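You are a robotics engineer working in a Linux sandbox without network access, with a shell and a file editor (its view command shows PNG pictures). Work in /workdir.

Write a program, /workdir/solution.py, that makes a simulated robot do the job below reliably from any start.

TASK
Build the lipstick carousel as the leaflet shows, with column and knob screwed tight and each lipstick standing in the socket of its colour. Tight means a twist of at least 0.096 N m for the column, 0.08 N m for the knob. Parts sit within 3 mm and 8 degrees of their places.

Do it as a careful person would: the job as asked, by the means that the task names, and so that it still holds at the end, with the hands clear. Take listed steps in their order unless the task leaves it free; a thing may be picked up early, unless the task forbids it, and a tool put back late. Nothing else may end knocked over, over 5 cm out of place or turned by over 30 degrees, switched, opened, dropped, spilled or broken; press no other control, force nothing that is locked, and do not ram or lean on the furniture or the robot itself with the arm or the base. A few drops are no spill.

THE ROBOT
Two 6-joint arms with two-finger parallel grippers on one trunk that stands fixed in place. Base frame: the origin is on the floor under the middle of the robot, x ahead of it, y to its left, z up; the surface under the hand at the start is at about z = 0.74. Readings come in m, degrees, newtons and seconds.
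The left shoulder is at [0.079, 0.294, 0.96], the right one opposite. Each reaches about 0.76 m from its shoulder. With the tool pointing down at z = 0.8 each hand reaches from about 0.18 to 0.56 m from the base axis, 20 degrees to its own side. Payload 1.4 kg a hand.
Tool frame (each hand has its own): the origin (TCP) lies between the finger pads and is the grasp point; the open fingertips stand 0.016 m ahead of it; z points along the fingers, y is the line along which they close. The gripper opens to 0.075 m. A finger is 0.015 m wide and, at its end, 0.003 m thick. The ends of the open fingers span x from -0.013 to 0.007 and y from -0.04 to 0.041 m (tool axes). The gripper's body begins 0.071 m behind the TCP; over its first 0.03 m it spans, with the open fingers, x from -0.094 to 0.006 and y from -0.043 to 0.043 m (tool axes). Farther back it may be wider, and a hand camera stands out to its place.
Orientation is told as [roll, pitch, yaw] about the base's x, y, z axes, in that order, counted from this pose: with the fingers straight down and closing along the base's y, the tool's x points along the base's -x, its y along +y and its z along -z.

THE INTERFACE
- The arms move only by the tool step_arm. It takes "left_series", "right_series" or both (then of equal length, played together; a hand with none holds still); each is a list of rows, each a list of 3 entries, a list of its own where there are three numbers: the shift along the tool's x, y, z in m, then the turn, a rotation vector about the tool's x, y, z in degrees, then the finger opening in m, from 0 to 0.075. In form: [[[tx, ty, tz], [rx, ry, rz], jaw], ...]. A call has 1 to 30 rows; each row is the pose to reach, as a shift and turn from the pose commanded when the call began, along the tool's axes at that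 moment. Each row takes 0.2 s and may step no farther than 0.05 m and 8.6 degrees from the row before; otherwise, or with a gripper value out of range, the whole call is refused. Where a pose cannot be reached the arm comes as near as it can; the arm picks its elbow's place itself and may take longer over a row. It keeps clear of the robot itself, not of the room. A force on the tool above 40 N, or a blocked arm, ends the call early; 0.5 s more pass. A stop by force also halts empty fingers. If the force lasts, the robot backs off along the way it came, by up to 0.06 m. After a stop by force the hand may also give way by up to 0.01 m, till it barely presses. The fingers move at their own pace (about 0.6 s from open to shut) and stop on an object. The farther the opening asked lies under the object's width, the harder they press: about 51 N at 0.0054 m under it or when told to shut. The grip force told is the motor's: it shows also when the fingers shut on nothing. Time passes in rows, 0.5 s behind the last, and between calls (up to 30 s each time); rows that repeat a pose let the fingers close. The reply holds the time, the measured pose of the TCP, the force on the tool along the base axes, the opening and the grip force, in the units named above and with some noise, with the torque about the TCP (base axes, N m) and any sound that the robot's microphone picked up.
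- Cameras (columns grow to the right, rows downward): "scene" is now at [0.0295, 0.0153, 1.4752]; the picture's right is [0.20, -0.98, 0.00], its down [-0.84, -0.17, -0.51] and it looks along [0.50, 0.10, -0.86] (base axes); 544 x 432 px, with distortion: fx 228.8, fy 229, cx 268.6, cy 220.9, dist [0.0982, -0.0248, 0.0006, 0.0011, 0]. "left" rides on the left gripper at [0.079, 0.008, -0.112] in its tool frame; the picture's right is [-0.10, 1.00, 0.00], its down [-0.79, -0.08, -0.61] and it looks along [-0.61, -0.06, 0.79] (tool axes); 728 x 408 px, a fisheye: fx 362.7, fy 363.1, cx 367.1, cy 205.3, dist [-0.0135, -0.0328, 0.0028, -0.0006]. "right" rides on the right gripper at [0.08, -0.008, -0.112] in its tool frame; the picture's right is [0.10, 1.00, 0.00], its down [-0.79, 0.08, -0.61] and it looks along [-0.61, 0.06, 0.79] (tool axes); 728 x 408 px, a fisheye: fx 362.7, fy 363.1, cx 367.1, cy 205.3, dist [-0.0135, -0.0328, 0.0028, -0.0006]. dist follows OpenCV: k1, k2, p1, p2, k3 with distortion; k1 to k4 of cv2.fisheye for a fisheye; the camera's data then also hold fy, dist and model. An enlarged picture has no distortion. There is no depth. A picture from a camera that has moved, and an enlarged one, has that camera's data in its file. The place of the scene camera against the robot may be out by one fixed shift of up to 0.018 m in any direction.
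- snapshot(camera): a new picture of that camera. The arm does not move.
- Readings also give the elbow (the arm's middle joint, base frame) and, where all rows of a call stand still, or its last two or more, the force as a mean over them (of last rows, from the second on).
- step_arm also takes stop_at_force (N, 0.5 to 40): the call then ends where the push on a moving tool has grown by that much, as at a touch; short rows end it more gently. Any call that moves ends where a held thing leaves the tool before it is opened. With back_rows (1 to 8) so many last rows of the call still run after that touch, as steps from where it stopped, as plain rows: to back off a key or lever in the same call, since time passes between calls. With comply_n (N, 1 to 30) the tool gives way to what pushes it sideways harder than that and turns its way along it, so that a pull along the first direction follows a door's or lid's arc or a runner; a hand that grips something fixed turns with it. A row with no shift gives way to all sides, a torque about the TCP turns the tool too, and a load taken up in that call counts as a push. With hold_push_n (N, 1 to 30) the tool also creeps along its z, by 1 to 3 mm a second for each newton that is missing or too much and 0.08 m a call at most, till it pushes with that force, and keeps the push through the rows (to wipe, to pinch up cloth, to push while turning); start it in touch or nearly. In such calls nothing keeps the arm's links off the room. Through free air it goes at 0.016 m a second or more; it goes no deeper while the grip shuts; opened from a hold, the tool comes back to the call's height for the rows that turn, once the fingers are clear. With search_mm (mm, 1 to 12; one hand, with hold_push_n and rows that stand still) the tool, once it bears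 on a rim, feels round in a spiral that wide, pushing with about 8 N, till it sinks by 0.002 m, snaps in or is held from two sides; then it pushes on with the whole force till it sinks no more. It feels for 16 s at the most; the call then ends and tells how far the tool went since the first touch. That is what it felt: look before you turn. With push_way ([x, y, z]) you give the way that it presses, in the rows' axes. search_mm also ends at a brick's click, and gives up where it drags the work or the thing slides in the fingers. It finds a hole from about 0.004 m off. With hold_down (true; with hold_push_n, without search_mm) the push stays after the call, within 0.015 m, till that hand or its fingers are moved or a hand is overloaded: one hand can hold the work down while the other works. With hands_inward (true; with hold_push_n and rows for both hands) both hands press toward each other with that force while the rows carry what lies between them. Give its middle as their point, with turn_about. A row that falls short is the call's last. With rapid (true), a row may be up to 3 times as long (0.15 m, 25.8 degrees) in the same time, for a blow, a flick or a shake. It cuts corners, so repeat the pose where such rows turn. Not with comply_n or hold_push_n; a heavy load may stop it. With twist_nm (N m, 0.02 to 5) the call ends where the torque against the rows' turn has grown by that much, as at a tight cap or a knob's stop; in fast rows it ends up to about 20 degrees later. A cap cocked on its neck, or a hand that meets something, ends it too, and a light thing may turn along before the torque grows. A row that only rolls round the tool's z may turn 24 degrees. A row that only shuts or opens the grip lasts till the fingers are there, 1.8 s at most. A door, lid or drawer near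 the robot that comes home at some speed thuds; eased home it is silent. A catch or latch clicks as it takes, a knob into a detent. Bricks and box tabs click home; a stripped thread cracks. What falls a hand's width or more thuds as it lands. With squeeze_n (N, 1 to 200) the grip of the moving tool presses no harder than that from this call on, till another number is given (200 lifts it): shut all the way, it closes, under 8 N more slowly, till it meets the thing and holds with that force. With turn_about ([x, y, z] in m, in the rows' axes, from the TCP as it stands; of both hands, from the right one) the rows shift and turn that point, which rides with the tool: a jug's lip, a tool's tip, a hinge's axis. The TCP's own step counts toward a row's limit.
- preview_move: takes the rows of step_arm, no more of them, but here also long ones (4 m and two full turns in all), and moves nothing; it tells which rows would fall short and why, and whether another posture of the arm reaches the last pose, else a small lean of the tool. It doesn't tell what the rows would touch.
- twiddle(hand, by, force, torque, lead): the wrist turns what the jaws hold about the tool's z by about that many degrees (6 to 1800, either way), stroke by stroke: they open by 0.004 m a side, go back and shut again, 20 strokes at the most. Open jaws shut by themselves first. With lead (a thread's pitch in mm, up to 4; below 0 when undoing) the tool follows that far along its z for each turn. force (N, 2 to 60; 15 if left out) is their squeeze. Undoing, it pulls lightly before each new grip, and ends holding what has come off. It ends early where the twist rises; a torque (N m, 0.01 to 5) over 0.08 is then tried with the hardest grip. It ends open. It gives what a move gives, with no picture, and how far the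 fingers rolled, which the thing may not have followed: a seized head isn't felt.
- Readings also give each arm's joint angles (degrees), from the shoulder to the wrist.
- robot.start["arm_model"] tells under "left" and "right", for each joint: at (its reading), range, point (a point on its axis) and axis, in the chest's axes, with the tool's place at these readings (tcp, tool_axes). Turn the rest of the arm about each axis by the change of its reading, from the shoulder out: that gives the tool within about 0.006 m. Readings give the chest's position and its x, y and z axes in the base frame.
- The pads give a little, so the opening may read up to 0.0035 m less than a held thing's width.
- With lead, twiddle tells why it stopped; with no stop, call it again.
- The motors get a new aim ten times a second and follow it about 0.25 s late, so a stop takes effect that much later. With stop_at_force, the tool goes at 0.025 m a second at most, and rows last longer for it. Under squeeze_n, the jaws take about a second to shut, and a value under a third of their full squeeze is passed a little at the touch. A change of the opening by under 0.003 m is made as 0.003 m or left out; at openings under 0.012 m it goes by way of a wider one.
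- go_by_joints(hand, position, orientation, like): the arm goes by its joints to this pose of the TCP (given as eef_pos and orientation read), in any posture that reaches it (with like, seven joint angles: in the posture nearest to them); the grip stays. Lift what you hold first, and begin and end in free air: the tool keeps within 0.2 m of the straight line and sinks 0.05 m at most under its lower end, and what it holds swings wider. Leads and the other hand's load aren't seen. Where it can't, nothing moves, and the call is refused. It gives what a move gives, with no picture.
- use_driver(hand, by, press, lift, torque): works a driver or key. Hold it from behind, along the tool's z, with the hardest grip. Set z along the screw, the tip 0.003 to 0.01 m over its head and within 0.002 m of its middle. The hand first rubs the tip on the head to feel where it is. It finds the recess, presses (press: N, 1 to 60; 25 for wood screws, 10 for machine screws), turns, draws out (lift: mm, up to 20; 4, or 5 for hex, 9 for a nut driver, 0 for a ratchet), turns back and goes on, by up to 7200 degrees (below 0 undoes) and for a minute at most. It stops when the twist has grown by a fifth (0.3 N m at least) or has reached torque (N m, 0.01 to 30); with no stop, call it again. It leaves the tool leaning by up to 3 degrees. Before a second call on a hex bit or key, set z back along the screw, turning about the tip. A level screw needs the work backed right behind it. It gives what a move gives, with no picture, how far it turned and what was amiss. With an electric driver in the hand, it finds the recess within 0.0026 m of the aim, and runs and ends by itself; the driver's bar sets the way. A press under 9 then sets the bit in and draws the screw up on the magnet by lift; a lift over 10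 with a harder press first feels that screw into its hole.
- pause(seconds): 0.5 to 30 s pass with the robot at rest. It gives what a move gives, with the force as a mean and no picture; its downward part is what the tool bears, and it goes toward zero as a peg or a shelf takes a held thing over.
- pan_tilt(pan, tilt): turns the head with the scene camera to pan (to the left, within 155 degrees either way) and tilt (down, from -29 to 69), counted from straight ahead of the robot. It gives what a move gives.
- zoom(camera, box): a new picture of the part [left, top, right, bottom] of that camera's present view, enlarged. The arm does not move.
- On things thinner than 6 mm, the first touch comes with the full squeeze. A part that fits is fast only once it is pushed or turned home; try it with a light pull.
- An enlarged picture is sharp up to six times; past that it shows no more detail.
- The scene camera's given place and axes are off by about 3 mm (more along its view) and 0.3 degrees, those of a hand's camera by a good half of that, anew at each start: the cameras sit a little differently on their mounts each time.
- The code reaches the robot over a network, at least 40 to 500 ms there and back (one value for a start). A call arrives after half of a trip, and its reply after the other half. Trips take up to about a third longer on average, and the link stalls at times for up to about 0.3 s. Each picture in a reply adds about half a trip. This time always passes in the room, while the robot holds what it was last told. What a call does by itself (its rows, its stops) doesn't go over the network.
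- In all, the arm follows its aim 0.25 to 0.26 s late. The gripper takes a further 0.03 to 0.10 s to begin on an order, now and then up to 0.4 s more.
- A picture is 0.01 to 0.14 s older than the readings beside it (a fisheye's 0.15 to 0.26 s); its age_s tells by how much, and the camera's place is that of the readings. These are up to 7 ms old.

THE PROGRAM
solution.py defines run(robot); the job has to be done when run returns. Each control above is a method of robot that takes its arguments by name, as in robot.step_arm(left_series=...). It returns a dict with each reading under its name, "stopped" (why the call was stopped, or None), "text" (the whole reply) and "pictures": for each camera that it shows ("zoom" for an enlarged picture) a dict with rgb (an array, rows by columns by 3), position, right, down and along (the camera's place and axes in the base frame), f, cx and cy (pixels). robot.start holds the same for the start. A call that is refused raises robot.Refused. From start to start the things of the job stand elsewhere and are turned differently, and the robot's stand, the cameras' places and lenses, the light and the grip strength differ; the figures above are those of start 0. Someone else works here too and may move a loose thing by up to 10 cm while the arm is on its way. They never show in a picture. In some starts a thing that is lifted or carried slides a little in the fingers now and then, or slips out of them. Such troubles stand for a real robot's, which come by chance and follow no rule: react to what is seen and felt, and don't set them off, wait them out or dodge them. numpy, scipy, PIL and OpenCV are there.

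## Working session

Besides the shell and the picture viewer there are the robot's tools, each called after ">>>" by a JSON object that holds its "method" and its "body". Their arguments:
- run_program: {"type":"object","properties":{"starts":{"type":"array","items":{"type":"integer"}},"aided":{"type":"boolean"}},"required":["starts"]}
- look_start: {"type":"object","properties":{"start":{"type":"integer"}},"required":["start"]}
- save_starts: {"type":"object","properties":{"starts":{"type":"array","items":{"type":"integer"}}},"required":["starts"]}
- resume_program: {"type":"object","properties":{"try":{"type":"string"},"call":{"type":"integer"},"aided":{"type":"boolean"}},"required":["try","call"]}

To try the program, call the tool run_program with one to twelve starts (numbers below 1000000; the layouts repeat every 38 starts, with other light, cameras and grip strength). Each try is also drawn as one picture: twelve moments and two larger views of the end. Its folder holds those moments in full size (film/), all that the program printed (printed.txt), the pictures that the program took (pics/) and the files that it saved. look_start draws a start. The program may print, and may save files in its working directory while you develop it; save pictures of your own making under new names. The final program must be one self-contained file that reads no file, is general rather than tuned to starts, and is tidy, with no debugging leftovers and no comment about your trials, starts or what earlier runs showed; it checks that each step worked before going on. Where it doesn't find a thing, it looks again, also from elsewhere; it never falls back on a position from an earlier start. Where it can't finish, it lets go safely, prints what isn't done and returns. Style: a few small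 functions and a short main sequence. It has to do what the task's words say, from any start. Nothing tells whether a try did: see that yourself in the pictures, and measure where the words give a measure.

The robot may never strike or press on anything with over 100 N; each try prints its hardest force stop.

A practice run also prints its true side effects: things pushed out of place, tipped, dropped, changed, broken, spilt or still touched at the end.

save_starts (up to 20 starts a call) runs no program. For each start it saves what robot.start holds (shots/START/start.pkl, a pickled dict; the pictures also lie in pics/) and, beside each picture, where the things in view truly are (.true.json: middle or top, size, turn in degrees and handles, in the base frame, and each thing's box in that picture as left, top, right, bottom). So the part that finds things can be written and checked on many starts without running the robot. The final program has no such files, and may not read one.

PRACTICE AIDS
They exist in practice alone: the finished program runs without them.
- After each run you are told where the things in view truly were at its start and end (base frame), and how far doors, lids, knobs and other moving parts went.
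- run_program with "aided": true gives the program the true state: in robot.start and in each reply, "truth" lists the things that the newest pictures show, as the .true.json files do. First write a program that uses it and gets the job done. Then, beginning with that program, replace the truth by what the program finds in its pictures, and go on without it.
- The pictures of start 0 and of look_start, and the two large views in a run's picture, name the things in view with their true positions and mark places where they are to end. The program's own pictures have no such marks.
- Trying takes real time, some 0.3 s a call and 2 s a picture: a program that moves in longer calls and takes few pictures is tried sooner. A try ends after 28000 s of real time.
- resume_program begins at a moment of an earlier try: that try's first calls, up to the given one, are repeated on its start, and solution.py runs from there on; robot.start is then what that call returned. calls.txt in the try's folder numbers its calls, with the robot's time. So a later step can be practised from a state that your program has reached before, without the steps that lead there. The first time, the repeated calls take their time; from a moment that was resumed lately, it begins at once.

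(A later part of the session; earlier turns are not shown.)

```bash
cd /workdir && cat src/30_vision* src/35_finding*
```

```text
# ---------------------------------------------------------------- pictures

WOOD = np.array([0.22, 0.40])
# Each colour is a patch in the plane of log(red / green) and log(green / blue): the two ends
# of its middle line and its half width.
COLOURS = {
    "wood": ((0.21, 0.38), (0.28, 0.50), 0.06),
    "board": ((-0.08, 0.06), (-0.04, 0.12), 0.05),
    "white": ((0.04, 0.07), (0.10, 0.19), 0.05),
    "gold": ((0.12, 0.40), (0.42, 1.05), 0.065),
    "rose": ((0.26, 0.04), (0.53, 0.07), 0.07),
    "red": ((0.95, 0.03), (1.60, 0.03), 0.2),
    "orange": ((0.64, 0.68), (0.79, 1.10), 0.14),
    "brown": ((0.40, 0.30), (0.56, 0.52), 0.08),
    "pink": ((0.35, -0.10), (0.63, -0.07), 0.07),
    "purple": ((0.55, -0.32), (0.82, -0.68), 0.14),
}


class View:
    """A picture with its lens and its place. The robot's own parts are masked out."""

    def __init__(self, picture, place, cast=(0, 0)):
        self.lens = {key: value for key, value in picture.items() if key != "rgb"}
        self.rgb, self.place, self.cast = picture["rgb"], place, np.asarray(cast, np.float32)
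        self.masked = np.zeros(self.rgb.shape[:2], np.uint8)
        self.fence = None
        self.maps = {}
        if picture.get("model") == "fisheye":
            cv2.circle(self.masked, (int(picture["cx"]), int(picture["cy"])), int(picture["f"] * 1.48),
                       2, int(picture["f"]))

    def project(self, points):
        x, y, z = np.moveaxis((points - self.place[:3, 3]) @ self.place[:3, :3], -1, 0)
        lens, k = self.lens, self.lens.get("dist")
        if lens.get("model") == "fisheye":
            r = np.hypot(x, y) + 1e-9
            t = np.minimum(np.arctan2(r, z), 1.3)
            scale = t * np.polyval([*k[::-1], 1], t * t) / r
            a, b = x * scale, y * scale
        else:
            a, b = x / np.maximum(z, 1e-3), y / np.maximum(z, 1e-3)
            if k is not None:
                r2 = np.minimum(a * a + b * b, 3.5)
                scale = np.polyval([k[4], k[1], k[0], 1], r2)
                a, b = (a * scale + 2 * k[2] * a * b + k[3] * (r2 + 2 * a * a),
                        b * scale + 2 * k[3] * a * b + k[2] * (r2 + 2 * b * b))
        return np.stack([lens["f"] * a + lens["cx"], lens.get("fy", lens["f"]) * b + lens["cy"]], -1)

    def pick(self, image, pixels, outside=0, how=cv2.INTER_LINEAR):
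        """The values of an image of this view's size at any array of pixel places."""
        flat = np.clip(pixels.reshape(-1, 2), -9, 9999).astype(np.float32)
        rows = np.pad(flat, ((0, 512 - len(flat) % 512), (0, 0))).reshape(-1, 512, 2)
        values = cv2.remap(image, rows, None, how, borderValue=outside)
        return values.reshape(-1, *image.shape[2:])[:len(flat)].reshape(pixels.shape[:-1] + image.shape[2:])

    def mask(self, outlines, margin):
        """Masks the convex hull of each set of points, widened by margin pixels."""
        covered = np.zeros_like(self.masked)
        for points in outlines:
            hull = cv2.convexHull(np.clip(self.project(points), -9999, 9999).round().astype(np.int32))
            cv2.fillConvexPoly(covered, hull, 1)
            cv2.polylines(covered, [hull], True, 1, 2 * margin + 1)
        self.masked = np.maximum(self.masked, covered)

    def shows(self, points, pixels=None):
        """Which points are in the picture and not behind the robot."""
        pixels = self.project(points) if pixels is None else pixels
        state = self.pick(self.masked, pixels, 2, cv2.INTER_NEAREST)
        if self.fence is None:
            return state == 0
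        return state <= (points @ self.fence[:3] > self.fence[3])

    def pixel_size(self, point):
        return norm(point - self.place[:3, 3]) / self.lens["f"]

    def tint(self, rgb):
        log = np.log(np.maximum(rgb, 0) + 4, dtype=np.float32)
        return log[..., :2] - log[..., 1:] - self.cast

    def likeness(self, colour):
        """For each pixel, how well it has this colour, from 0 to 1."""
        if "tint" not in self.maps:
            self.maps["tint"] = self.tint(cv2.GaussianBlur(self.rgb.astype(np.float32), (0, 0), 1.0))
        if colour not in self.maps:
            if colour == "dark":
                grey = self.rgb.mean(2, dtype=np.float32)
                self.maps[colour] = 1 - grey / (cv2.GaussianBlur(grey, (0, 0), self.lens["f"] / 45) + 1)
            elif colour == "vivid":
                self.maps[colour] = np.clip(2.5 * self.maps["tint"][..., 0] - 0.3, 0, 1)
            else:
                self.maps[colour] = likeness(self.maps["tint"], colour)
        return self.maps[colour]


def likeness(tint, colour):
    start, end, width = (np.array(value, np.float32) for value in COLOURS[colour])
    share = np.clip((tint - start) @ (end - start) / ((end - start) ** 2).sum(), 0, 1)
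    off = ((tint - start - share[..., None] * (end - start)) ** 2).sum(-1) / width ** 2
    return 1 / (1 + off ** 2)


def colour_cast(picture):
    """How far a camera's colours are off, judged by the wooden table."""
    tint = View(picture, None).tint(cv2.blur(picture["rgb"], (5, 5)).astype(np.float32))
    tint = tint[picture["rgb"].mean(2) > 60] - WOOD
    cast = np.zeros(2)
    for reach in (0.14, 0.08, 0.05):
        near = norm(tint - cast, axis=1) < reach
        cast = np.median(tint[near], 0) if near.sum() > 500 else cast
    return cast


def find_edges(view, points, along, out, colours, reach):
    """Seeks each edge across its line, within reach pixels.

    Returns the unit normals, the pixels found and which of them are plain enough to use.
    """
    pixels = view.project(points)
    tangent = unit(view.project(points + along * 1e-4) - pixels)
    normal = tangent[:, ::-1] * [1, -1]
    normal *= np.sign(((view.project(points + out * 1e-4) - pixels) * normal).sum(1))[:, None]
    stride = max(0.5, reach / 10)
    steps = np.arange(-reach - 5 * stride, reach + 5.01 * stride, stride)
    places = pixels[:, None] + steps[:, None] * normal[:, None]
    places = places + np.multiply.outer([-1, 0, 1], tangent)[:, :, None]
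    rgb = view.pick(view.rgb, places, how=cv2.INTER_CUBIC).mean(0, dtype=np.float32)
    rgb = ndimage.gaussian_filter1d(rgb, 1.0, axis=1)
    level = rgb.mean((1, 2))[:, None, None] + 15
    fall = (rgb[:, 3:-5] - rgb[:, 5:-3]) / level
    tint = view.tint(rgb)
    strength, trust = norm(fall, axis=2) / 1.7, np.ones(fall.shape[:2])
    for colour in set(colours):
        rows = colours == colour
        if colour in ("bright", "dark"):
            strength[rows] = fall[rows].mean(2) * (1 if colour == "bright" else -1)
        elif colour == "vivid":
            strength[rows] = (np.ptp(rgb[rows, 3:-5], axis=2) - np.ptp(rgb[rows, 5:-3], axis=2)) / level[rows, 0]
        elif colour == "board":
            strength[rows] = fall[rows] @ [-2.5, 1.5, 1.0]
        elif colour != "any":
            match = likeness(tint[rows], colour)
            trust[rows] = 0.1 + 0.9 * match[:, :-8] * (1 - 0.7 * match[:, 8:])
    steps, rows = steps[4:-4], np.arange(len(points))
    peak = (strength[:, 1:-1] >= strength[:, :-2]) & (strength[:, 1:-1] >= strength[:, 2:])
    score = (np.sqrt(np.maximum(strength, 0)) * trust * np.exp(-0.5 * (steps / reach) ** 2))[:, 1:-1] * peak
    best = score.argmax(1) + 1
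    before, top, after = (strength[rows, best + k] for k in (-1, 0, 1))
    offset = steps[best] + stride * np.clip((before - after) / np.minimum(2 * (before + after - 2 * top), -1e-9), -1, 1)
    found = pixels + offset[:, None] * normal
    plain = (score.max(1) > 0.04) & (top > 0.025) & view.shows(points, found)
    return normal, found, plain


class Fit:
    """The pose that lays a shape's edges on those in the views, near a guess with a covariance.

    share is the part of the edges in sight that the pictures bear out, count their number, and
    info what they tell about a twist of the pose.
    """

    def __init__(self, shape, guess, doubt, views, hiders=(), reach=6 * MM, start=None, slop=0.12 * MM):
        self.shape, self.pose, self.slop, sighted = shape, guess if start is None else start, slop, None
        for step in (1, 0.6, 0.35, 0.2, 0.1, 0):
            if sighted is None or norm(gap(sighted, self.pose) * np.repeat([0.04, 1], 3)) > 2 * MM:
                sighted = self.pose
                edges = [self.edges_in(view, hiders) for view in views]
            matches = [self.match(view, *edge, reach * step) for view, edge in zip(views, edges)]
            for _ in range(3):
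                self.info, pull, self.count = map(sum, zip(*(self.weigh(*match) for match in matches)))
                self.doubt = inv(self.info + inv(doubt))
                self.pose = nudge(self.pose, self.doubt @ (pull - np.linalg.solve(doubt, gap(guess, self.pose))))
        self.total = sum(len(edge[0]) for edge in edges)
        self.share, self.merit = self.count / max(self.total, 15 + 6 * len(views)), self.count - 0.35 * self.total

    def edges_in(self, view, hiders):
        T, eye = self.pose, view.place[:3, 3]
        size = norm(T[:3, 3] - eye) / view.lens["f"]
        points, along, out, colours = self.shape.edges(carry(inv(T), eye), np.clip(5 * size, 1.2 * MM, 4 * MM))
        keep = view.shows(carry(T, points))
        keep[keep] = in_sight(eye, carry(T, (points + 0.5 * MM * out)[keep]), [(self.shape, T), *hiders])
        return points[keep], along[keep], out[keep], colours[keep]

    def match(self, view, points, along, out, colours, reach):
        if not len(points):
            return view, points, np.zeros((0, 2)), np.zeros((0, 2)), 1.0, 1.0
        there, turn = carry(self.pose, points), self.pose[:3, :3].T
        size = np.median(norm(there - view.place[:3, 3], axis=1)) / view.lens["f"]
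        noise = np.hypot(0.3, self.slop / size)
        reach = np.clip(reach / size, 5 * noise, 40)
        normal, found, plain = find_edges(view, there, along @ turn, out @ turn, colours, reach)
        return view, points[plain], normal[plain], found[plain], noise, max(1.3 * noise, reach / 5)

    def weigh(self, view, points, normal, found, noise, slack):
        there = carry(self.pose, points)
        pixels = view.project(there)
        miss = ((found - pixels) * normal).sum(1)
        slope = np.stack([((view.project(there + 1e-5 * e) - pixels) * normal).sum(1) / 1e-5 for e in (X, Y, Z)], 1)
        jacobian = np.hstack([np.cross(there - self.pose[:3, 3], slope), slope])
        weight = 1 / (1 + (miss / slack) ** 2) / slack ** 2 / (2 + len(points) / 60)
        return (jacobian.T * weight) @ jacobian, (jacobian.T * weight) @ miss, (np.abs(miss) < 2.2 * noise).sum()


def climb(score, guess, doubt, rounds=8, count=300):
    """The pose near a guess that scores best, by drawing from a narrowing cloud of poses."""
    middle, cloud = np.zeros(6), doubt
    for _ in range(rounds):
        twists = RANDOM.multivariate_normal(middle, cloud, count, method="cholesky")
        far = (twists @ inv(doubt) * twists).sum(1)
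        best = twists[np.argsort(0.002 * far - score(nudge(guess, twists)))[:count // 10]]
        cloud = 0.3 * cloud + 0.7 * (best - middle).T @ (best - middle) / len(best)
        middle = best.mean(0)
    return nudge(guess, middle)


def peaks(places, scores, count, apart):
    """The indices of the best scores whose places lie apart."""
    scores, found = scores.astype(float), []
    while len(found) < count and np.isfinite(scores).any():
        found.append(scores.argmax())
        scores[norm(places - places[found[-1]], axis=1) < apart] = -np.inf
    return found


def agreement(view, patches, poses):
    """How well, at each pose, the view has the colour of each patch (points, colour, weight)."""
    total = 0
    for points, colour, weight in patches:
        there = carry(poses, points)
        pixels = view.project(there)
        match = view.pick(view.likeness(colour), pixels)
        total = total + weight * ((match - 0.4) * view.shows(there, pixels)).sum(-1)
    return total


def board_patches():
    """Points on and round the board with the colours that they should have."""
    flat = np.vstack([grid([-135, -112, -104, -96, -88, -65, 0, 65, 88, 96, 104, 112, 135], range(-375, 376, 25), [0]),
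                      grid(range(-90, 91, 20), [-425, -402, -394, -386, -378, 378, 386, 394, 402, 425], [0])]) * MM
    on = beyond_board(*flat.T[:2]) < 0
    top = np.vstack([flat[on], 68 * MM * circle(30), 76 * MM * circle(30)])
    top = top[BOARD.distance(top + 6 * MM * Z) > 5 * MM]
    foot = np.vstack([radius * MM * circle(30) for radius in (30, 46, 55)]) + 14 * MM * Z
    holders = np.vstack([13 * MM * circle(10) + np.r_[at, 8] * MM for at in HOLDERS])
    return [(top, "board", 1 / 300), (flat[~on] + TABLE * Z / 2, "wood", 1 / 300),
            (foot, "white", 1 / 150), (holders, "white", 1 / 200)]


BOARD_PATCHES = board_patches()


def locate_camera(view, doubt, hiders=()):
    """Corrects a view's place by the board that it shows. doubt is about the camera's own place.

    Returns what the picture told about that place, or None if it did not show the board well.
    """
    to_board = repivot(-view.place[:3, 3])
    doubt = to_board @ doubt @ to_board.T
    looseness = np.sqrt(np.trace(doubt[3:, 3:]))
    starts, least = [HERE], 30
    if looseness > 6 * MM:
        starts += [climb(lambda poses: agreement(view, BOARD_PATCHES, poses), HERE, doubt, 10) for _ in range(3)]
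        least = 120
    fits = [Fit(BOARD, HERE, doubt, [view], hiders, np.clip(2 * looseness, 3 * MM, 6 * MM), start) for start in starts]
    best = max(fits, key=lambda fit: fit.count)
    if best.share < 0.45 or best.count < least:
        return None
    view.place = inv(best.pose) @ view.place
    return to_board.T @ best.info @ to_board


def find_board(view):
    """The board's pose in the robot's frame from a view of the scene camera, or None."""
    def score(poses):
        return agreement(view, BOARD_PATCHES, poses)

    x, y, yaw = grid(np.arange(0.28, 0.7, 0.025), np.arange(-0.35, 0.36, 0.035), np.arange(-70, 71, 7) * DEG).T
    guesses = shift(x, y, 0.752) @ spin(Z, yaw)
    scores, fits = np.concatenate([score(some) for some in np.array_split(guesses, 20)]), []
    for guess in guesses[peaks(guesses[:, :3, 3], scores, 4, 0.06)]:
        guess = climb(score, guess, spread([0.3 * DEG, 0.3 * DEG, 4 * DEG], [20 * MM, 25 * MM, 10 * MM]))
        fits.append(Fit(BOARD, guess, spread([0.3 * DEG, 0.3 * DEG, 1 * DEG], 10 * MM), [view], reach=10 * MM))
    best = max(fits, key=lambda fit: fit.count * fit.share)
    foot_seen = view.shows(carry(best.pose, 60 * MM * circle(20))).mean() > 0.5
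    return best.pose if best.share > 0.4 and best.count > 100 and foot_seen else None
# ---------------------------------------------------------------- finding the parts

FLIP = spin(X, np.pi)
STANDING = HERE[None]
ROUND = 10


def lying(radius, count=24):
    return shift(z=radius * MM) @ spin(Z, np.arange(count) * 2 * np.pi / count) @ spin(Y, np.pi / 2)


class Kind:
    """A kind of part: its shape and colour, and its postures, the ways it may lie on a flat top.

    A turn by period degrees leaves it the same. twins are turns about its middle that leave its
    outline much the same, and marks are the coloured patches that tell them apart.
    """

    def __init__(self, name, shape, colour, postures, period=ROUND, twins=STANDING, marks=()):
        self.name, self.shape, self.colour, self.skin, self.period = name, shape, colour, shape.skin(), period
        self.middle, self.size = shift(z=shape.high[2] / 2), norm(shape.high - shape.low) / 2
        self.postures = [pose(at=carry(lies, self.middle[:3, 3]) * [-1, -1, 0]) @ lies for lies in postures]
        self.twins, self.marks = self.middle @ twins @ inv(self.middle), marks
        points = RANDOM.uniform(shape.low - 12 * MM, shape.high + 12 * MM, (20000, 3))
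        depth = shape.distance(points)
        self.inside = points[depth < 0][:80]
        self.outside = points[(depth > 7 * MM) & (norm(points[:, :2], axis=1) > shape.high[0])][:60]

    def alike(self, T):
        """The poses that cannot be told from this one."""
        if self.period == ROUND:
            T = frame(T[:3, 2], T[:3, 3], Z)
        return T @ turns(360, self.period)

    def doubt(self, T, move, flat=False):
        """The covariance of a pose whose outside may be off by so much."""
        scale = np.array([0.03, 0.03, 1]) if flat else 1
        to_origin = repivot(T[:3, 3] - (T @ self.middle)[:3, 3])
        return to_origin @ spread(scale * move / self.size, move * np.where(flat, [1, 1, 0.08], 1)) @ to_origin.T


class Part:
    """A part that is "lost", "missing" after a search, "loose", "held" or "built" in.

    It is flat if it lies on a level top.
    """

    def __init__(self, kind, state="lost", pose=None):
        self.kind, self.state, self.pose, self.flat = kind, state, pose, False

    @property
    def middle(self):
        return (self.pose @ self.kind.middle)[:3, 3]


class Hull:
    """For each cell of a space over the table, how well the views agree that it has a colour."""

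    STEP = 4 * MM

    def __init__(self, views, low, high, things):
        axes = [np.arange(a, b, self.STEP, np.float32) for a, b in zip(low, high)]
        self.low, self.size, self.cells = np.array(low), [len(axis) for axis in axes], grid(*axes)
        self.views, self.count, self.free = [], np.full(len(self.cells), 0.5, np.float32), True
        for view in views:
            near = np.flatnonzero(norm(self.cells - view.place[:3, 3].astype(np.float32), axis=1) < 0.42)
            pixels = view.project(self.cells[near]).astype(np.float32)
            shown = view.shows(self.cells[near], pixels)
            self.views.append((view, near[shown], pixels[shown]))
            self.count[near[shown]] += 1
        self.seen = self.count.reshape(self.size) > 1
        self.clear(things)

    def clear(self, things):
        """Leaves out the cells that known things fill."""
        self.free &= clearance(self.cells, things, 3 * MM).reshape(self.size) > 2 * MM

    def glow(self, colour):
        glow = np.full(len(self.cells), 0.2, np.float32)
        for view, cells, pixels in self.views:
            glow[cells] += view.pick(view.likeness(colour), pixels)
        return (glow / self.count).reshape(self.size)

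    def guesses(self, kind):
        """For each likely place of a kind of part, the poses that best fill the cells of its
        colour there, each with whether it lies flat."""
        glow = self.glow(kind.colour)
        unexplained = glow * self.free

        def score(poses):
            inside, outside = (ndimage.map_coordinates(
                cells, np.moveaxis((carry(poses, points) - self.low) / self.STEP, -1, 0), order=1).mean(-1)
                for cells, points in ((unexplained, kind.inside), (glow, kind.outside)))
            return inside - 0.8 * outside

        strength = ndimage.uniform_filter((unexplained * self.seen)[:, :, :12].max(2), 5)[::2, ::2]
        best = np.argsort(-strength, None)[:min(8000 // sum(map(len, kind.postures)), 9 + (strength > 0.2).sum())]
        x, y = np.array(np.unravel_index(best, strength.shape)) * 2 * self.STEP + self.low[:2, None]
        beyond = beyond_board(x, y)
        spots = np.vstack([shift(x, y, 0)[beyond < 20 * MM], shift(x, y, TABLE)[beyond > 0]])[:, None]
        tries = [spots @ lies for lies in kind.postures]
        scores = [score(some) for some in tries]
        for spot in peaks(spots[:, 0, :3, 3], np.hstack(scores).max(1), 5, 25 * MM):
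            near = norm((spots - spots[spot])[:, 0, :3, 3], axis=1) < 20 * MM
            seeds = [some[near].reshape(-1, 4, 4)[marks[near].argmax()] for some, marks in zip(tries, scores)]
            seeds = np.array([climb(score, seed, kind.doubt(seed, 4 * MM, True), 5, 150) for seed in seeds])
            best = seeds[score(seeds).argmax()]
            yield [(seed, True) for seed in seeds] + [(climb(score, best, kind.doubt(best, 7 * MM), count=200), False)]


def best_views(views, kind, T, count=5):
    """The nearest of the views that show most of a part."""
    middle = (T @ kind.middle)[:3, 3]
    shown = [view for view in views if view.shows(carry(T, kind.inside)).mean() > 0.5]
    return sorted(shown, key=lambda view: view.pixel_size(middle))[:count]


def fit_part(kind, guesses, views, hiders):
    """The best fit to several views from rough guesses at one place."""
    views, fits = best_views(views, kind, guesses[0][0]), []
    for guess, flat in guesses if views else ():
        for reach in (5 * MM, 3 * MM) if kind.marks else (5 * MM,):
            twins = guess @ kind.twins
            guess = twins[np.argmax(sum(agreement(view, kind.marks, twins) for view in views))]
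            fit = Fit(kind.shape, guess, kind.doubt(guess, 4 * MM, flat), views, hiders, reach, slop=0.35 * MM)
            guess = fit.pose
        ways = unit(np.array([view.place[:3, 3] for view in views]) - fit.pose[:3, 3])
        afloat = abs(room_for(kind.skin, fit.pose, hiders))
        fit.merit += fit.total * (0.06 * flat - max(afloat - 1.5 * MM, 0) / (12 * MM))
        fit.flat, fit.sure = flat, fit.share > 0.55 and afloat < 2.5 * MM and cdist(ways, ways).max() > 0.4
        fits.append(fit)
    return max(fits, key=lambda fit: fit.merit, default=None)


def find_part(kind, hull, views, hiders):
    """The best fit of a kind of part anywhere in a hull, or None."""
    fits = []
    for guesses in hull.guesses(kind):
        fits += filter(None, [fit_part(kind, guesses, views, hiders)])
        if fits and fits[-1].sure and fits[-1].share > 0.75:
            break
    return max(fits, key=lambda fit: fit.merit, default=None)


def find_leaflet(views):
    """The leaflet's pose, or None."""
    white = np.vstack([grid([6, 14], range(-200, 201, 20), [0]), grid(range(20, 290, 20), [-204, 204], [0])]) * MM
    wood = np.vstack([grid([-8, -20], range(-200, 201, 20), [0]), grid(range(0, 130, 10), [-218, 218], [0])]) * MM

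    def score(poses):
        return sum(agreement(view, [(white, "white", 0.01), (wood, "wood", 0.01)], poses) for view in views)

    x, y, yaw = grid(np.arange(0.11, 0.3, 0.014), np.arange(-0.2, 0.21, 0.04), np.arange(-24, 25, 6) * DEG).T
    guesses = shift(x, y) @ spin(Z, yaw) @ SLOPE
    doubt = spread([0.1 * DEG, 0.3 * DEG, 3 * DEG], [8 * MM, 20 * MM, 0.5 * MM])
    guess = climb(score, guesses[score(guesses).argmax()], doubt, count=150)
    fit = Fit(LEAFLET, guess, doubt, views, reach=10 * MM)
    return fit.pose if fit.share > 0.4 else None


def turns(stop, step):
    return spin(Z, np.arange(0, stop, step) * DEG)


SLOTS = np.vstack([radius * MM * circle(4) for radius in range(24, 68, 4)]) + 13 * MM * Z
COLLARS = (np.pad(SOCKETS, ((0, 0), (0, 1)))[:, None] + 12.2 * circle(16) + 21.5 * Z) * MM
FOOT = Kind("foot", make_foot(), "white", [STANDING])
RING = Kind("bearing ring", make_ring(), "white", [STANDING])
LOWER_TIER = Kind("lower tier", make_lower_tier(), "white", [STANDING], 90, turns(90, 1), [(SLOTS, "dark", 1)])
UPPER_TIER = Kind("upper tier", make_upper_tier(), "white", [STANDING], 72, turns(72, 1), [(np.vstack(COLLARS), "vivid", 1)])
DIVIDER = Kind("divider", make_divider(), "rose", [turns(180, 15), lying(1.5, 12) @ spin(Z, np.pi / 2)], 180)
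COLUMN = Kind("column", make_column(), "gold", [STANDING, lying(12.5)])
KNOB = Kind("knob", make_knob(), "gold", [STANDING, shift(z=28 * MM) @ FLIP[None], lying(14, 12)])
LIPSTICKS = [Kind(colour + " lipstick", make_lipstick(colour), colour, [STANDING, lying(10)[:12]], ROUND, np.array([HERE, FLIP]),
                  [(10 * MM * circle(16) + 23 * MM * Z, colour, -1)]) for colour in ("red", "orange", "pink", "purple", "brown")]
```

```bash
cd /workdir && cat src/40_gripper* src/45_kinematics* src/50_arm* src/55_grips*
```

```text
# ---------------------------------------------------------------- the gripper's shape

OPEN = 75 * MM
TIP = 16 * MM
# A finger in slices, in millimetres: the tool's z, its x from and to, and its thickness.
FINGER = np.array([(16, -6, 6, 2.7), (-12, -31, 6, 7.5), (-43, -58, 6, 20.5), (-60, -94, 6, 26), (-80, -94, 6, 29)])


def gripper_outlines(opening):
    """Sets of points in the tool's frame whose convex hulls cover the gripper."""
    outlines = [grid([-94, -40, 8], np.linspace(-45, 45, 7), [-64, -95]) * MM]
    for side in (-1, 1):
        rings = [grid([low, high], [0, thick], [z]) * MM for z, low, high, thick in FINGER]
        rings = [(ring + opening / 2 * Y) * [1, side, 1] for ring in rings]
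        outlines += [np.vstack([a, (a + b) / 2, b]) for a, b in zip(rings, rings[1:])]
    return outlines


def gripper_balls(opening):
    """Balls that fill the gripper and its camera, in the tool's frame."""
    balls = []
    for z in (14.5, 9, 3, -4, -12, -21, -31, -42, -54, -66):
        low, high, thick = (np.interp(-z, -FINGER[:, 0], column) for column in FINGER.T[1:])
        for x in np.linspace(low + thick / 2, high - thick / 2, int(2 + (high - low - thick) / (4 + thick / 2))):
            balls += [(x, side * (opening / MM + thick) / 2, z, thick / 2) for side in (-1, 1)]
    wide = max(43, opening / MM / 2 + 30) - 14
    balls += [(x, y, -81, 15) for x, y in grid(np.linspace(-81, -6, 5), np.linspace(-wide, wide, 5))]
    balls += [(x, side * (opening / MM / 2 + 14), z, 8) for x, z in ((-72, -57), (-86, -63)) for side in (-1, 1)]
    balls += [(-44, 0, z, 33) for z in (-110, -135, -165)]
    balls += [(x, 0, -126, 18) for x in (0, 22, 44, 66)] + [(87, 0, -123, 25)]
    return np.array(balls) * MM


def gripper_corners(opening):
    """The few of those balls that stand out farthest."""
    balls = gripper_balls(opening)
    return balls[np.unique((balls[:, :3] @ unit(grid([-1, -0.3, 0.3, 1], [-0.3, 0.3], [0.3, 1])).T + balls[:, 3:]).argmax(0))]


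def hand_view(picture, tool, mount, opening, cast):
    """The view of a hand's camera, with the gripper masked out."""
    view = View(picture, tool @ mount, cast)
    view.mask([carry(tool, points) for points in gripper_outlines(opening)], int(2 + picture["f"] / 150))
    view.fence = np.r_[tool[:3, 0], tool[:3, 0] @ tool[:3, 3] + 7 * MM]
    return view


def true_mount(pictures, mount):
    """The camera's place on the gripper, corrected by the outline of the wide open fingers."""
    outline = Shape()
    for side in (-1, 1):
        for start, end, out in (((6, 40.4, 13), (6, 44.4, -9), Y), ((6, 46.7, -16), (6, 58.8, -45), Y),
                                ((-9, 37.2, 12), (-50, 39.65, -34), -Y), ((4, 37.7, 16), (-4, 37.6, 16), -Y)):
            outline.line(np.multiply(start, (1, side, 1)), np.multiply(end, (1, side, 1)), side * out, "dark")
    views = [View(picture, mount) for picture in pictures]
    fit = Fit(outline, np.eye(4), spread(0.17 * DEG, 2 * MM), views, reach=4 * MM)
    return inv(fit.pose) @ mount if fit.share > 0.5 else mount
# ---------------------------------------------------------------- the arm's geometry

DOWN = spin(Y, np.pi)
SHOULDERS = {"left": shift(0.06, 0.3, 0.96), "right": shift(0.06, -0.3, 0.96)}
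AXES = [Z, Y, Y, Y, X, Z]
LINKS = np.array([(0, 0, 0), (20, 0, 0), (0, 0, 264), (245, 0, 60), (0, 0, -74), (0, 0, 0)]) * MM
WRIST = np.array([-44, 0, -166.3]) * MM
LIMITS = np.array([(-120, 120), (-85, 112), (-66, 81), (-170, -9), (-72, 72), (-110, 110)]) * DEG
# Balls that fill the arm: the link, the place in it and the radius.
ARM_BALLS = np.array([(1, 0, 0, z, 42) for z in (110, 160, 210)] + [(2, 0, 0, 0, 52), (2, 20, 0, 55, 48)]
                     + [(2, x, 0, 60, 36) for x in (70, 115, 160, 205)]
                     + [(3, 0, 0, 0, 42), (3, 35, 0, -35, 36), (3, 45, 0, -74, 38)])


def link_frames(q):
    """The frames of the six links and of the tool, told from the shoulder."""
    frames = [np.eye(4)]
    for joint, (axis, link) in enumerate(zip(AXES, LINKS)):
        frames.append(frames[-1] @ pose(np.multiply.outer(q[..., joint], axis), link))
    return frames[1:] + [frames[-1] @ DOWN @ pose(at=-WRIST)]


def joints_for(T):
    """The joint angles for tool poses told from the shoulder."""
    x, y, z = np.moveaxis(carry(T, WRIST), -1, 0)
    pan = np.arctan2(y, x)
    R = spin(Z, -pan) @ T @ DOWN
    pitch = np.arctan2(R[..., 0, 2], R[..., 2, 2])
    lean = -np.arcsin(np.clip(R[..., 1, 2], -1, 1))
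    roll = np.arctan2(R[..., 1, 0], R[..., 1, 1])
    out = np.hypot(x, y) - LINKS[1, 0] - LINKS[4, 2] * np.sin(pitch)
    up = z - LINKS[4, 2] * np.cos(pitch)
    upper, fore = norm(LINKS[2]), norm(LINKS[3])
    bend = np.arccos(np.clip((out ** 2 + up ** 2 - upper ** 2 - fore ** 2) / (2 * upper * fore), -1, 1))
    shoulder = np.arctan2(out, up) - np.arctan2(fore * np.sin(bend), upper + fore * np.cos(bend))
    elbow = bend - np.arctan2(LINKS[3, 0], LINKS[3, 2])
    return np.stack([pan, shoulder, elbow, pitch - shoulder - elbow, lean, roll], -1)


def joint_room(q):
    """How far the joint that is nearest to its limit is from it; below 0 beyond it."""
    return np.minimum(q - LIMITS[:, 0], LIMITS[:, 1] - q).min(-1)


def arm_centres(q):
    """Where the middles of the arm's balls are, told from the shoulder."""
    frames = link_frames(q)
    return np.stack([carry(frames[ball[0]], ball[1:4] * MM) for ball in ARM_BALLS], -2)


class Calibration:
    """A Kalman filter that learns where a tool truly is for given readings of the motors.

    Its state: six joint offsets, the sag of three joints, the first joint's play, and twists of
    the shoulder, of the tool and of a small rest that changes as the arm moves on.
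    """

    DOUBT = np.r_[np.r_[[1.0] * 3, [2.5] * 3, [0.6] * 3, 0.03, [0.4] * 3] * DEG, [12 * MM] * 3,
                  [0.08 * DEG] * 3, 1 * MM, 1 * MM, 3 * MM, [0.09 * DEG] * 3, [0.55 * MM] * 3]
    PLAY = 0.1 * DEG

    def __init__(self, shoulder):
        self.shoulder, self.state, self.doubt = shoulder, np.zeros(28), np.diag(self.DOUBT ** 2)
        self.play = 0.0

    def tool(self, q, state=None):
        state = self.state if state is None else state
        offsets, sag, play, base, tool, rest = np.split(state, [6, 9, 10, 16, 22], -1)
        out = np.stack([norm(T[..., :2, 3], axis=-1) for T in link_frames(q)], -1)
        q = q + offsets
        q[..., 1:4] += sag * (out[..., 6:] - out[..., 1:4]) / 0.3
        q[..., 0] -= (self.PLAY + play[..., 0]) * self.play
        T = nudge(self.shoulder, base) @ link_frames(q)[-1] @ pose(tool[..., :3], tool[..., 3:])
        return nudge(T, rest)

    def reading_for(self, T, rounds=6):
        """The poses, told from the shoulder, that the motors read when the tool is truly at T."""
        reading = inv(self.shoulder) @ T
        for _ in range(rounds):
            q = joints_for(reading)
            reading = link_frames(q)[-1] @ inv(self.tool(q)) @ T
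        return reading

    def slope(self, q):
        return gap(self.tool(q), self.tool(q, self.state + 1e-5 * np.eye(28))).T / 1e-5

    def tool_doubt(self, q):
        slope = self.slope(q)
        return slope @ self.doubt @ slope.T

    def moved(self, way):
        """Takes note that the joints went through these angles."""
        steps = np.diff(way, axis=0)
        for turn in steps[:, 0]:
            self.play = np.clip(self.play + turn / self.PLAY, -1, 1)
        kept = np.r_[np.ones(22), np.full(6, np.exp(-0.05 - norm(steps, axis=1).sum() / 0.8))]
        self.doubt = np.outer(kept, kept) * self.doubt + np.diag((1 - kept ** 2) * self.DOUBT ** 2)
        self.state = kept * self.state

    def learn(self, q, seen, info):
        """Takes in a pose of the tool that a picture gave, with what it tells about each twist."""
        before = self.state
        for _ in range(3):
            slope = self.slope(q)
            gain = self.doubt @ slope.T @ np.linalg.solve(info @ slope @ self.doubt @ slope.T + np.eye(6), info)
            self.state = before + gain @ (gap(self.tool(q), seen) + slope @ (self.state - before))
        self.doubt = self.doubt - gain @ slope @ self.doubt
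        self.doubt = (self.doubt + self.doubt.T) / 2
# ---------------------------------------------------------------- moving an arm

HOME = np.array([0, -25, 22, -17, 0, 0]) * DEG
STRIDES = np.array([0.4, 0.4, 0.35, 0.25, 0.2, 0.12])
MOST_LAG = np.r_[[3 * DEG] * 3, [14 * MM] * 3]


def camera_place(picture):
    place = pose(at=picture["position"])
    place[:3, :3] = Rotation.from_matrix(np.column_stack([picture[key] for key in ("right", "down", "along")])).as_matrix()
    return place


class Arm:
    """One arm with its gripper and camera. Poses given to it are true ones, in the board's frame."""

    def __init__(self, robot, side):
        self.robot, self.side, self.read = robot, side, None
        self.calibration, self.shoulder = Calibration(SHOULDERS[side]), SHOULDERS[side]
        self.take_in(robot.start)
        self.aim, self.lag, self.opening = self.read, np.zeros(6), OPEN
        self.part, self.grip, self.span = None, None, OPEN
        picture = robot.start["pictures"][side]
        self.told_mount = inv(SHOULDERS[side] @ self.read) @ camera_place(picture)
        self.mount, self.cast = true_mount([picture], self.told_mount), colour_cast(picture)

    def take_in(self, reply, way=()):
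        """Keeps the readings of a reply. way holds the poses that the motors were led through."""
        read = pose(at=reply[self.side + "_eef_pos"])
        read[:3, :3] = Rotation.from_euler("xyz", reply[self.side + "_orientation"], degrees=True).as_matrix()
        read = inv(SHOULDERS[self.side]) @ read @ DOWN
        q = joints_for(read)
        if self.read is not None:
            passed = [p for p in map(joints_for, way) if abs(p[0] - q[0]) > 0.3 * DEG]
            self.calibration.moved([self.q, *passed, q])
        self.read, self.q, self.reply = read, q, reply
        self.width, self.force = reply[self.side + "_gripper_width"], np.array(reply[self.side + "_force"])

    @property
    def tool(self):
        return self.calibration.tool(self.q)

    @property
    def held(self):
        """The pose of the part in the fingers."""
        return self.tool @ inv(self.grip)

    def joints(self, tools):
        return joints_for(inv(self.shoulder) @ tools)

    def drive(self, tools, rest=1, touch=False, **options):
        """Leads the tool through poses, one in each row. Returns whether a twist stopped it.

        It aims off by as much as the motors lagged behind after the last move without touch.
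        """
        readings, aims = self.calibration.reading_for(np.asarray(tools)), [self.aim]
        for aim in nudge(readings, self.lag):
            aims += list(between(aims[-1], aim, 45 * MM, 8 * DEG))
        aims = np.array(aims[1:] + [aims[-1]] * rest)
        for batch in np.array_split(aims, -(-len(aims) // 30)):
            rows = [[twist[3:].tolist(), (twist[:3] / DEG).tolist(), float(self.opening)]
                    for twist in gap(HERE, inv(self.aim) @ batch)]
            reply = self.robot.step_arm(**{self.side + "_series": rows}, **options)
            self.take_in(reply, () if reply["stopped"] else nudge(batch, -self.lag))
            self.aim = self.read if reply["stopped"] else batch[-1]
            if reply["stopped"]:
                if "twist_nm" in options:
                    return True
                raise Trouble(f"the {self.side} arm was {reply['stopped']}")
        if not touch:
            self.lag = np.clip(gap(self.read, self.aim), -MOST_LAG, MOST_LAG)
        return False

    def move(self, tool, step=15 * MM, touch=False):
        """Moves the tool along a straight line."""
        self.drive(between(self.tool, tool, step), touch=touch)

    def miss(self, tool):
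        """How far the tool is from a pose, turns counted at a finger's length."""
        off = gap(self.tool, tool)
        return max(norm(off[3:]), 0.06 * norm(off[:3]))

    def settle(self, tool, within=1 * MM, step=8 * MM):
        """Moves the tool through free air, again if need be, till it is at this pose."""
        for _ in range(4):
            self.move(tool, step)
            if self.miss(tool) < within:
                return

    def jaws(self, opening, rest=2, **options):
        self.opening = float(np.clip(opening, 0, OPEN))
        rows = [[[0, 0, 0], [0, 0, 0], self.opening]] * (1 + rest)
        self.take_in(self.robot.step_arm(**{self.side + "_series": rows}, **options))

    def holds(self, width):
        """Whether the shut fingers have something of this width between them."""
        return -min(3.5 * MM, 0.7 * width) < self.width - width < 3 * MM

    def balls(self):
        """The gripper as it is now with what it holds, in the tool's frame."""
        balls = gripper_balls(max(self.width, self.opening))
        if self.part:
            skin = self.part.kind.skin.copy()
            skin[:, :3] = carry(inv(self.grip), skin[:, :3])
            balls = np.vstack([balls, skin])
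        return balls

    def body(self):
        """The whole arm as it stands, as a thing."""
        hand, tool = self.balls(), self.tool
        centres = np.vstack([carry(self.shoulder, arm_centres(self.joints(tool))), carry(tool, hand[:, :3])])
        return Shape().of_balls(np.column_stack([centres, np.r_[ARM_BALLS[:, 4] * MM, hand[:, 3]]])), HERE

    def room(self, tools, things, balls, most=30 * MM):
        """How far arm and balls stay clear of things with the tool at each pose."""
        centres, radii = carry(self.shoulder, arm_centres(self.joints(tools))), ARM_BALLS[:, 4] * MM
        links = (clearance(centres, things, most + radii) - radii).min(-1)
        camera = carry(tools, self.mount[:3, 3] - 10 * MM * Z)[..., None, :]
        itself = (norm(centres[..., :7, :] - camera, axis=-1) - radii[:7]).min(-1) - 28 * MM
        return np.minimum(np.minimum(links, itself), room_for(balls, tools, things, most))

    def reach(self, tools):
        """How far the joints, true and as read, are from their limits with the tool at each pose."""
        room = joint_room(self.joints(tools))
        near = room > 0
        if near.any():
            readings = self.calibration.reading_for(tools[near], 2)
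            room[near] = np.minimum(room[near], joint_room(joints_for(readings)) + 4 * DEG)
        return room

    def route(self, tool, things, shunned, margin):
        """Joint angles between which the arm can go straight to a pose, or None.

        It keeps a margin to things, and out of the shunned ones but for a steep way in or out.
        """
        tools, balls = np.array([self.tool, tool]), self.balls()
        ends, outward = self.joints(tools), np.array([[0.03], [0.07], [0.12]])
        exits = self.joints(np.concatenate([*(shift(z=outward) @ tools), *(tools @ shift(z=-outward))]))

        def room(q):
            return np.array([self.room(self.shoulder @ link_frames(q)[-1], some, balls) for some in (things, shunned)])

        def free(q):
            away = np.maximum(cdist(q * STRIDES, ends * STRIDES) - 0.02, 0)
            need = room_at_ends[:, None] - 1.5 * MM + np.multiply.outer([4 * margin, 0.3], away)
            return (room(q) >= np.minimum(need.min(2), [[margin], [0]])).all(0)

        room_at_ends = room(ends)
        for scatter in (0.04, 0.08, 0.15, 0.25):
            mixed = ends[0] + np.outer(RANDOM.uniform(0, 1, 70), ends[1] - ends[0])
            mixed[:20] = np.repeat(ends, 10, 0)
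            lifted = nudge(link_frames(mixed)[-1], RANDOM.normal(0, scatter / 2, (70, 6)) * [4, 4, 4, 0.6, 0.6, 1])
            nodes = np.clip(np.vstack([exits, joints_for(shift(z=scatter) @ lifted)]), LIMITS[:, 0], LIMITS[:, 1])
            nodes = np.vstack([ends, nodes[free(nodes)]])
            cost, known = cdist(nodes * STRIDES, nodes * STRIDES) + 0.02, set()
            for _ in range(60):
                length, before = dijkstra(cost, indices=1, return_predecessors=True)
                if not np.isfinite(length[0]):
                    break
                path = [0]
                while path[-1] != 1:
                    path.append(before[path[-1]])
                for a, b in set(zip(path, path[1:])) - known:
                    if not free(np.linspace(nodes[a], nodes[b], int(2 + cost[a, b] / 0.01))).all():
                        cost[a, b] = cost[b, a] = np.inf
                        break
                    known.add((a, b))
                else:
                    return nodes[path]
        return None

    def follow(self, route):
        """Goes from one set of joint angles to the next, slowing down at each."""
        way = []
        for a, b in zip(route, route[1:]):
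            count = int(2 + max(norm((b - a) * STRIDES) / 0.03, np.abs(b - a).max() / (5.5 * DEG)))
            share = np.arange(1, count + 1) / count
            way += list(a + np.outer(share - np.sin(2 * np.pi * share) / 12, b - a))
        self.drive(self.shoulder @ link_frames(np.array(way))[-1], rest=2)

    def picture(self, box=None):
        """A view from the hand's camera, placed as the motors tell."""
        for _ in range(3):
            if box is None:
                picture = self.robot.snapshot(camera=self.side)["pictures"][self.side]
            else:
                picture = self.robot.zoom(camera=self.side, box=box)["pictures"]["zoom"]
            moved = gap(SHOULDERS[self.side] @ self.read @ self.told_mount, camera_place(picture))
            if norm(moved[3:]) < 2.5 * MM:
                break
            self.take_in(self.robot.pause(seconds=0.5))
        return hand_view(picture, self.tool, self.mount, self.width, self.cast)

    def locate(self, view, hiders):
        """Learns from the board in a view of its own camera where the tool truly is."""
        to_camera = repivot((view.place - self.tool)[:3, 3])
        info = locate_camera(view, 1.5 * to_camera @ self.calibration.tool_doubt(self.q) @ to_camera.T, hiders)
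        if info is not None:
            self.calibration.learn(self.q, view.place @ inv(self.mount), 4 * to_camera.T @ info @ to_camera)
        view.place = self.tool @ self.mount
        return info is not None
# ---------------------------------------------------------------- choosing grips

SPARE = 12 * MM
BACK = shift(z=-50 * MM)
LIFT = 35 * MM
NO_WAY = -np.inf
# Where a part may be pinched, in millimetres and degrees: the width there, from and to which
# height, from and to which turn round its axis, how far beside the axis and at how much tilt.
HOLDS = {
    "ring": [(48, 0, 8, 0, 0, 0, 50)],
    "lower": [(28, 15, 29.5, 0, 90, 0, 50)],
    "divider": [(3, 25, 60, 0, 0, 14, 70), (50, 15, 60, 90, 90, 0, 110)],
    "column": [(25, 8, 50, 0, 0, 0, 130), (10, 52, 85, 0, 0, 0, 130)],
    "upper": [(25, 6, 23.5, 0, 72, 0, 50)],
    "knob": [(27, 11.5, 24.3, 0, 0, 0, 180), (19.6, 0, 8, 0, 0, 0, 180)],
    "lipstick": [(20, 27, 72, 0, 0, 0, 130), (20, 0, 20, 0, 0, 0, 180)],
}
GRIP = np.dtype([("tool", float, (4, 4)), ("width", float), ("merit", float)])


def liking(value, least, ample, weight=1):
    """0 where a value is ample, falling as it gets less, and NO_WAY below the least."""
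    return np.where(value < least, NO_WAY, weight * np.log(np.clip(value, least, ample) / ample))


def pad_contact(tools, low, high):
    """The length of the z axis between two heights that lies well within the pads."""
    x, _, z = np.moveaxis(carry(inv(tools), np.outer(np.linspace(low, high, 80), Z)), -1, 0) / MM
    slant = np.interp(-z, -FINGER[:, 0], FINGER[:, 1])
    return ((z < 15.5) & (z > -12) & (x < 4.5) & (x > slant + 1.5)).mean(-1) * (high - low)


@functools.cache
def grips_for(kind, count=1500):
    """Many ways to pinch a part: poses of the tool in the part's frame, with their merits."""
    found, draw = [], functools.partial(RANDOM.uniform, size=count)
    for width, low, high, first, last, aside, tilt in next(HOLDS[word] for word in kind.name.split() if word in HOLDS):
        tools = (spin(Z, draw(first, last) * DEG) @ shift(z=draw(low, high) * MM) @ DOWN
                 @ spin(Y, draw(-tilt, tilt) * DEG) @ shift(draw(-1.5, 2.5) * MM, 0, draw(-13, -3) * MM))
        contact = pad_contact(tools, low * MM, high * MM)
        tools = shift(draw(-aside, aside) * MM) @ tools
        itself, width = [(kind.shape, HERE)], width * MM
        shut = room_for(gripper_balls(width + 2 * MM), tools, itself, 3 * MM)
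        opened = np.minimum(*(room_for(gripper_balls(width + SPARE), tools @ shift(z=-back * MM), itself, 5 * MM)
                              for back in (0, 15)))
        grips = np.zeros(count, GRIP)
        grips["tool"], grips["width"] = tools, width
        grips["merit"] = (liking(contact, 3.5 * MM, min(high - low - 2, 16) * MM, 2)
                          + liking(opened, 1.5 * MM, 4.5 * MM) - 0.7 * len(found))
        found.append(grips[(grips["merit"] > NO_WAY) & (shut > 0.4 * MM)])
    return np.concatenate(found)


class Access:
    """How well an arm can have each grip on a part at each of some places: merits[grip, place].

    The open hand has to come and go along its fingers, and the shut one by the rise from above.
    At first only the reach and the hand's corners are tested.
    """

    def __init__(self, arm, grips, places, things, rise):
        self.arm, self.grips, self.places, self.things, self.rise = arm, grips, places, things, rise
        tools = places @ grips["tool"][:, None]
        slant = np.arccos(np.clip(-tools[..., 2, 2], -1, 1))
        self.merits = np.where(slant < 100 * DEG, -0.5 * slant ** 2, NO_WAY)
        left = self.merits > NO_WAY
        for way in self.ways(tools[left])[::2]:
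            self.merits[left] += liking(joint_room(arm.joints(way)), 1.5 * DEG, 12 * DEG, 0.4)
        for width in set(grips["width"]):
            left = (self.merits > NO_WAY) & (grips["width"] == width)[:, None]
            self.merits[left] += liking(room_for(gripper_corners(width + SPARE), tools[left], things, 3 * MM), 0.4 * MM, 3 * MM, 0.5)

    def ways(self, tools):
        return np.stack([tools, tools @ shift(z=-22 * MM), tools @ BACK,
                         shift(z=self.rise / 2) @ tools, shift(z=self.rise) @ tools])

    def confirm(self, bonus, batch=500):
        """Tests in full the pairs that promise most, given a bonus for each grip; drops the rest."""
        promise = self.merits + bonus[:, None] + RANDOM.uniform(0, 1, self.merits.shape)
        order = np.argsort(-promise, None)[:min((promise > NO_WAY).sum(), 8 * batch)]
        confirmed = np.full(self.merits.shape, NO_WAY)
        for start in range(0, len(order), batch):
            grip, place = np.unravel_index(order[start:start + batch], promise.shape)
            for width in set(self.grips["width"][grip]):
                g, p = (index[self.grips["width"][grip] == width] for index in (grip, place))
                confirmed[g, p] = self.merits[g, p] + self.test(self.places[p] @ self.grips["tool"][g], width)
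            if (confirmed > NO_WAY).sum() > batch / 3:
                break
        self.merits = confirmed

    def test(self, tools, width):
        balls, ways = gripper_balls(width + SPARE), self.ways(tools)
        merits, left = np.full(len(tools), NO_WAY), np.arange(len(tools))
        fingers, body = 9.0, 9.0
        for way in ways:
            fingers = np.minimum(fingers, room_for(balls[balls[:, 2] > -25 * MM], way[left], self.things, 4 * MM))
            body = np.minimum(body, self.arm.room(way[left], self.things, balls[balls[:, 2] <= -25 * MM], 15 * MM))
            good = (fingers > 0.4 * MM) & (body > 3 * MM)
            left, fingers, body = left[good], fingers[good], body[good]
        merits[left] = (liking(fingers, 0.4 * MM, 4 * MM, 0.5) + liking(body, 3 * MM, 15 * MM)
                        + liking(self.arm.reach(ways[::2, left]).min(0), 1 * DEG, 3 * DEG))
        return merits


Move = collections.namedtuple("Move", "merit arm grip start goal")


def moves(arm, kind, start, goals, things, rise):
    """The best way for an arm to bring a part from a pose to each goal that it can, best first."""
    grips = grips_for(kind)
    take = Access(arm, grips, kind.alike(start), things, LIFT)
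    keep = take.merits.max(1) > NO_WAY
    if not keep.any():
        return []
    take.grips, take.merits = grips[keep], take.merits[keep]
    put = Access(arm, take.grips, goals, things, rise)
    take.confirm(take.grips["merit"] + put.merits.max(1))
    put.confirm(take.grips["merit"] + take.merits.max(1))
    merits = put.merits + (take.grips["merit"] + take.merits.max(1))[:, None]
    found = [Move(merits[grip, goal], arm, take.grips[grip], take.places[take.merits[grip].argmax()], goals[goal])
             for goal, grip in enumerate(merits.argmax(0)) if merits[grip, goal] > NO_WAY]
    return sorted(found, key=lambda move: -move.merit)
```

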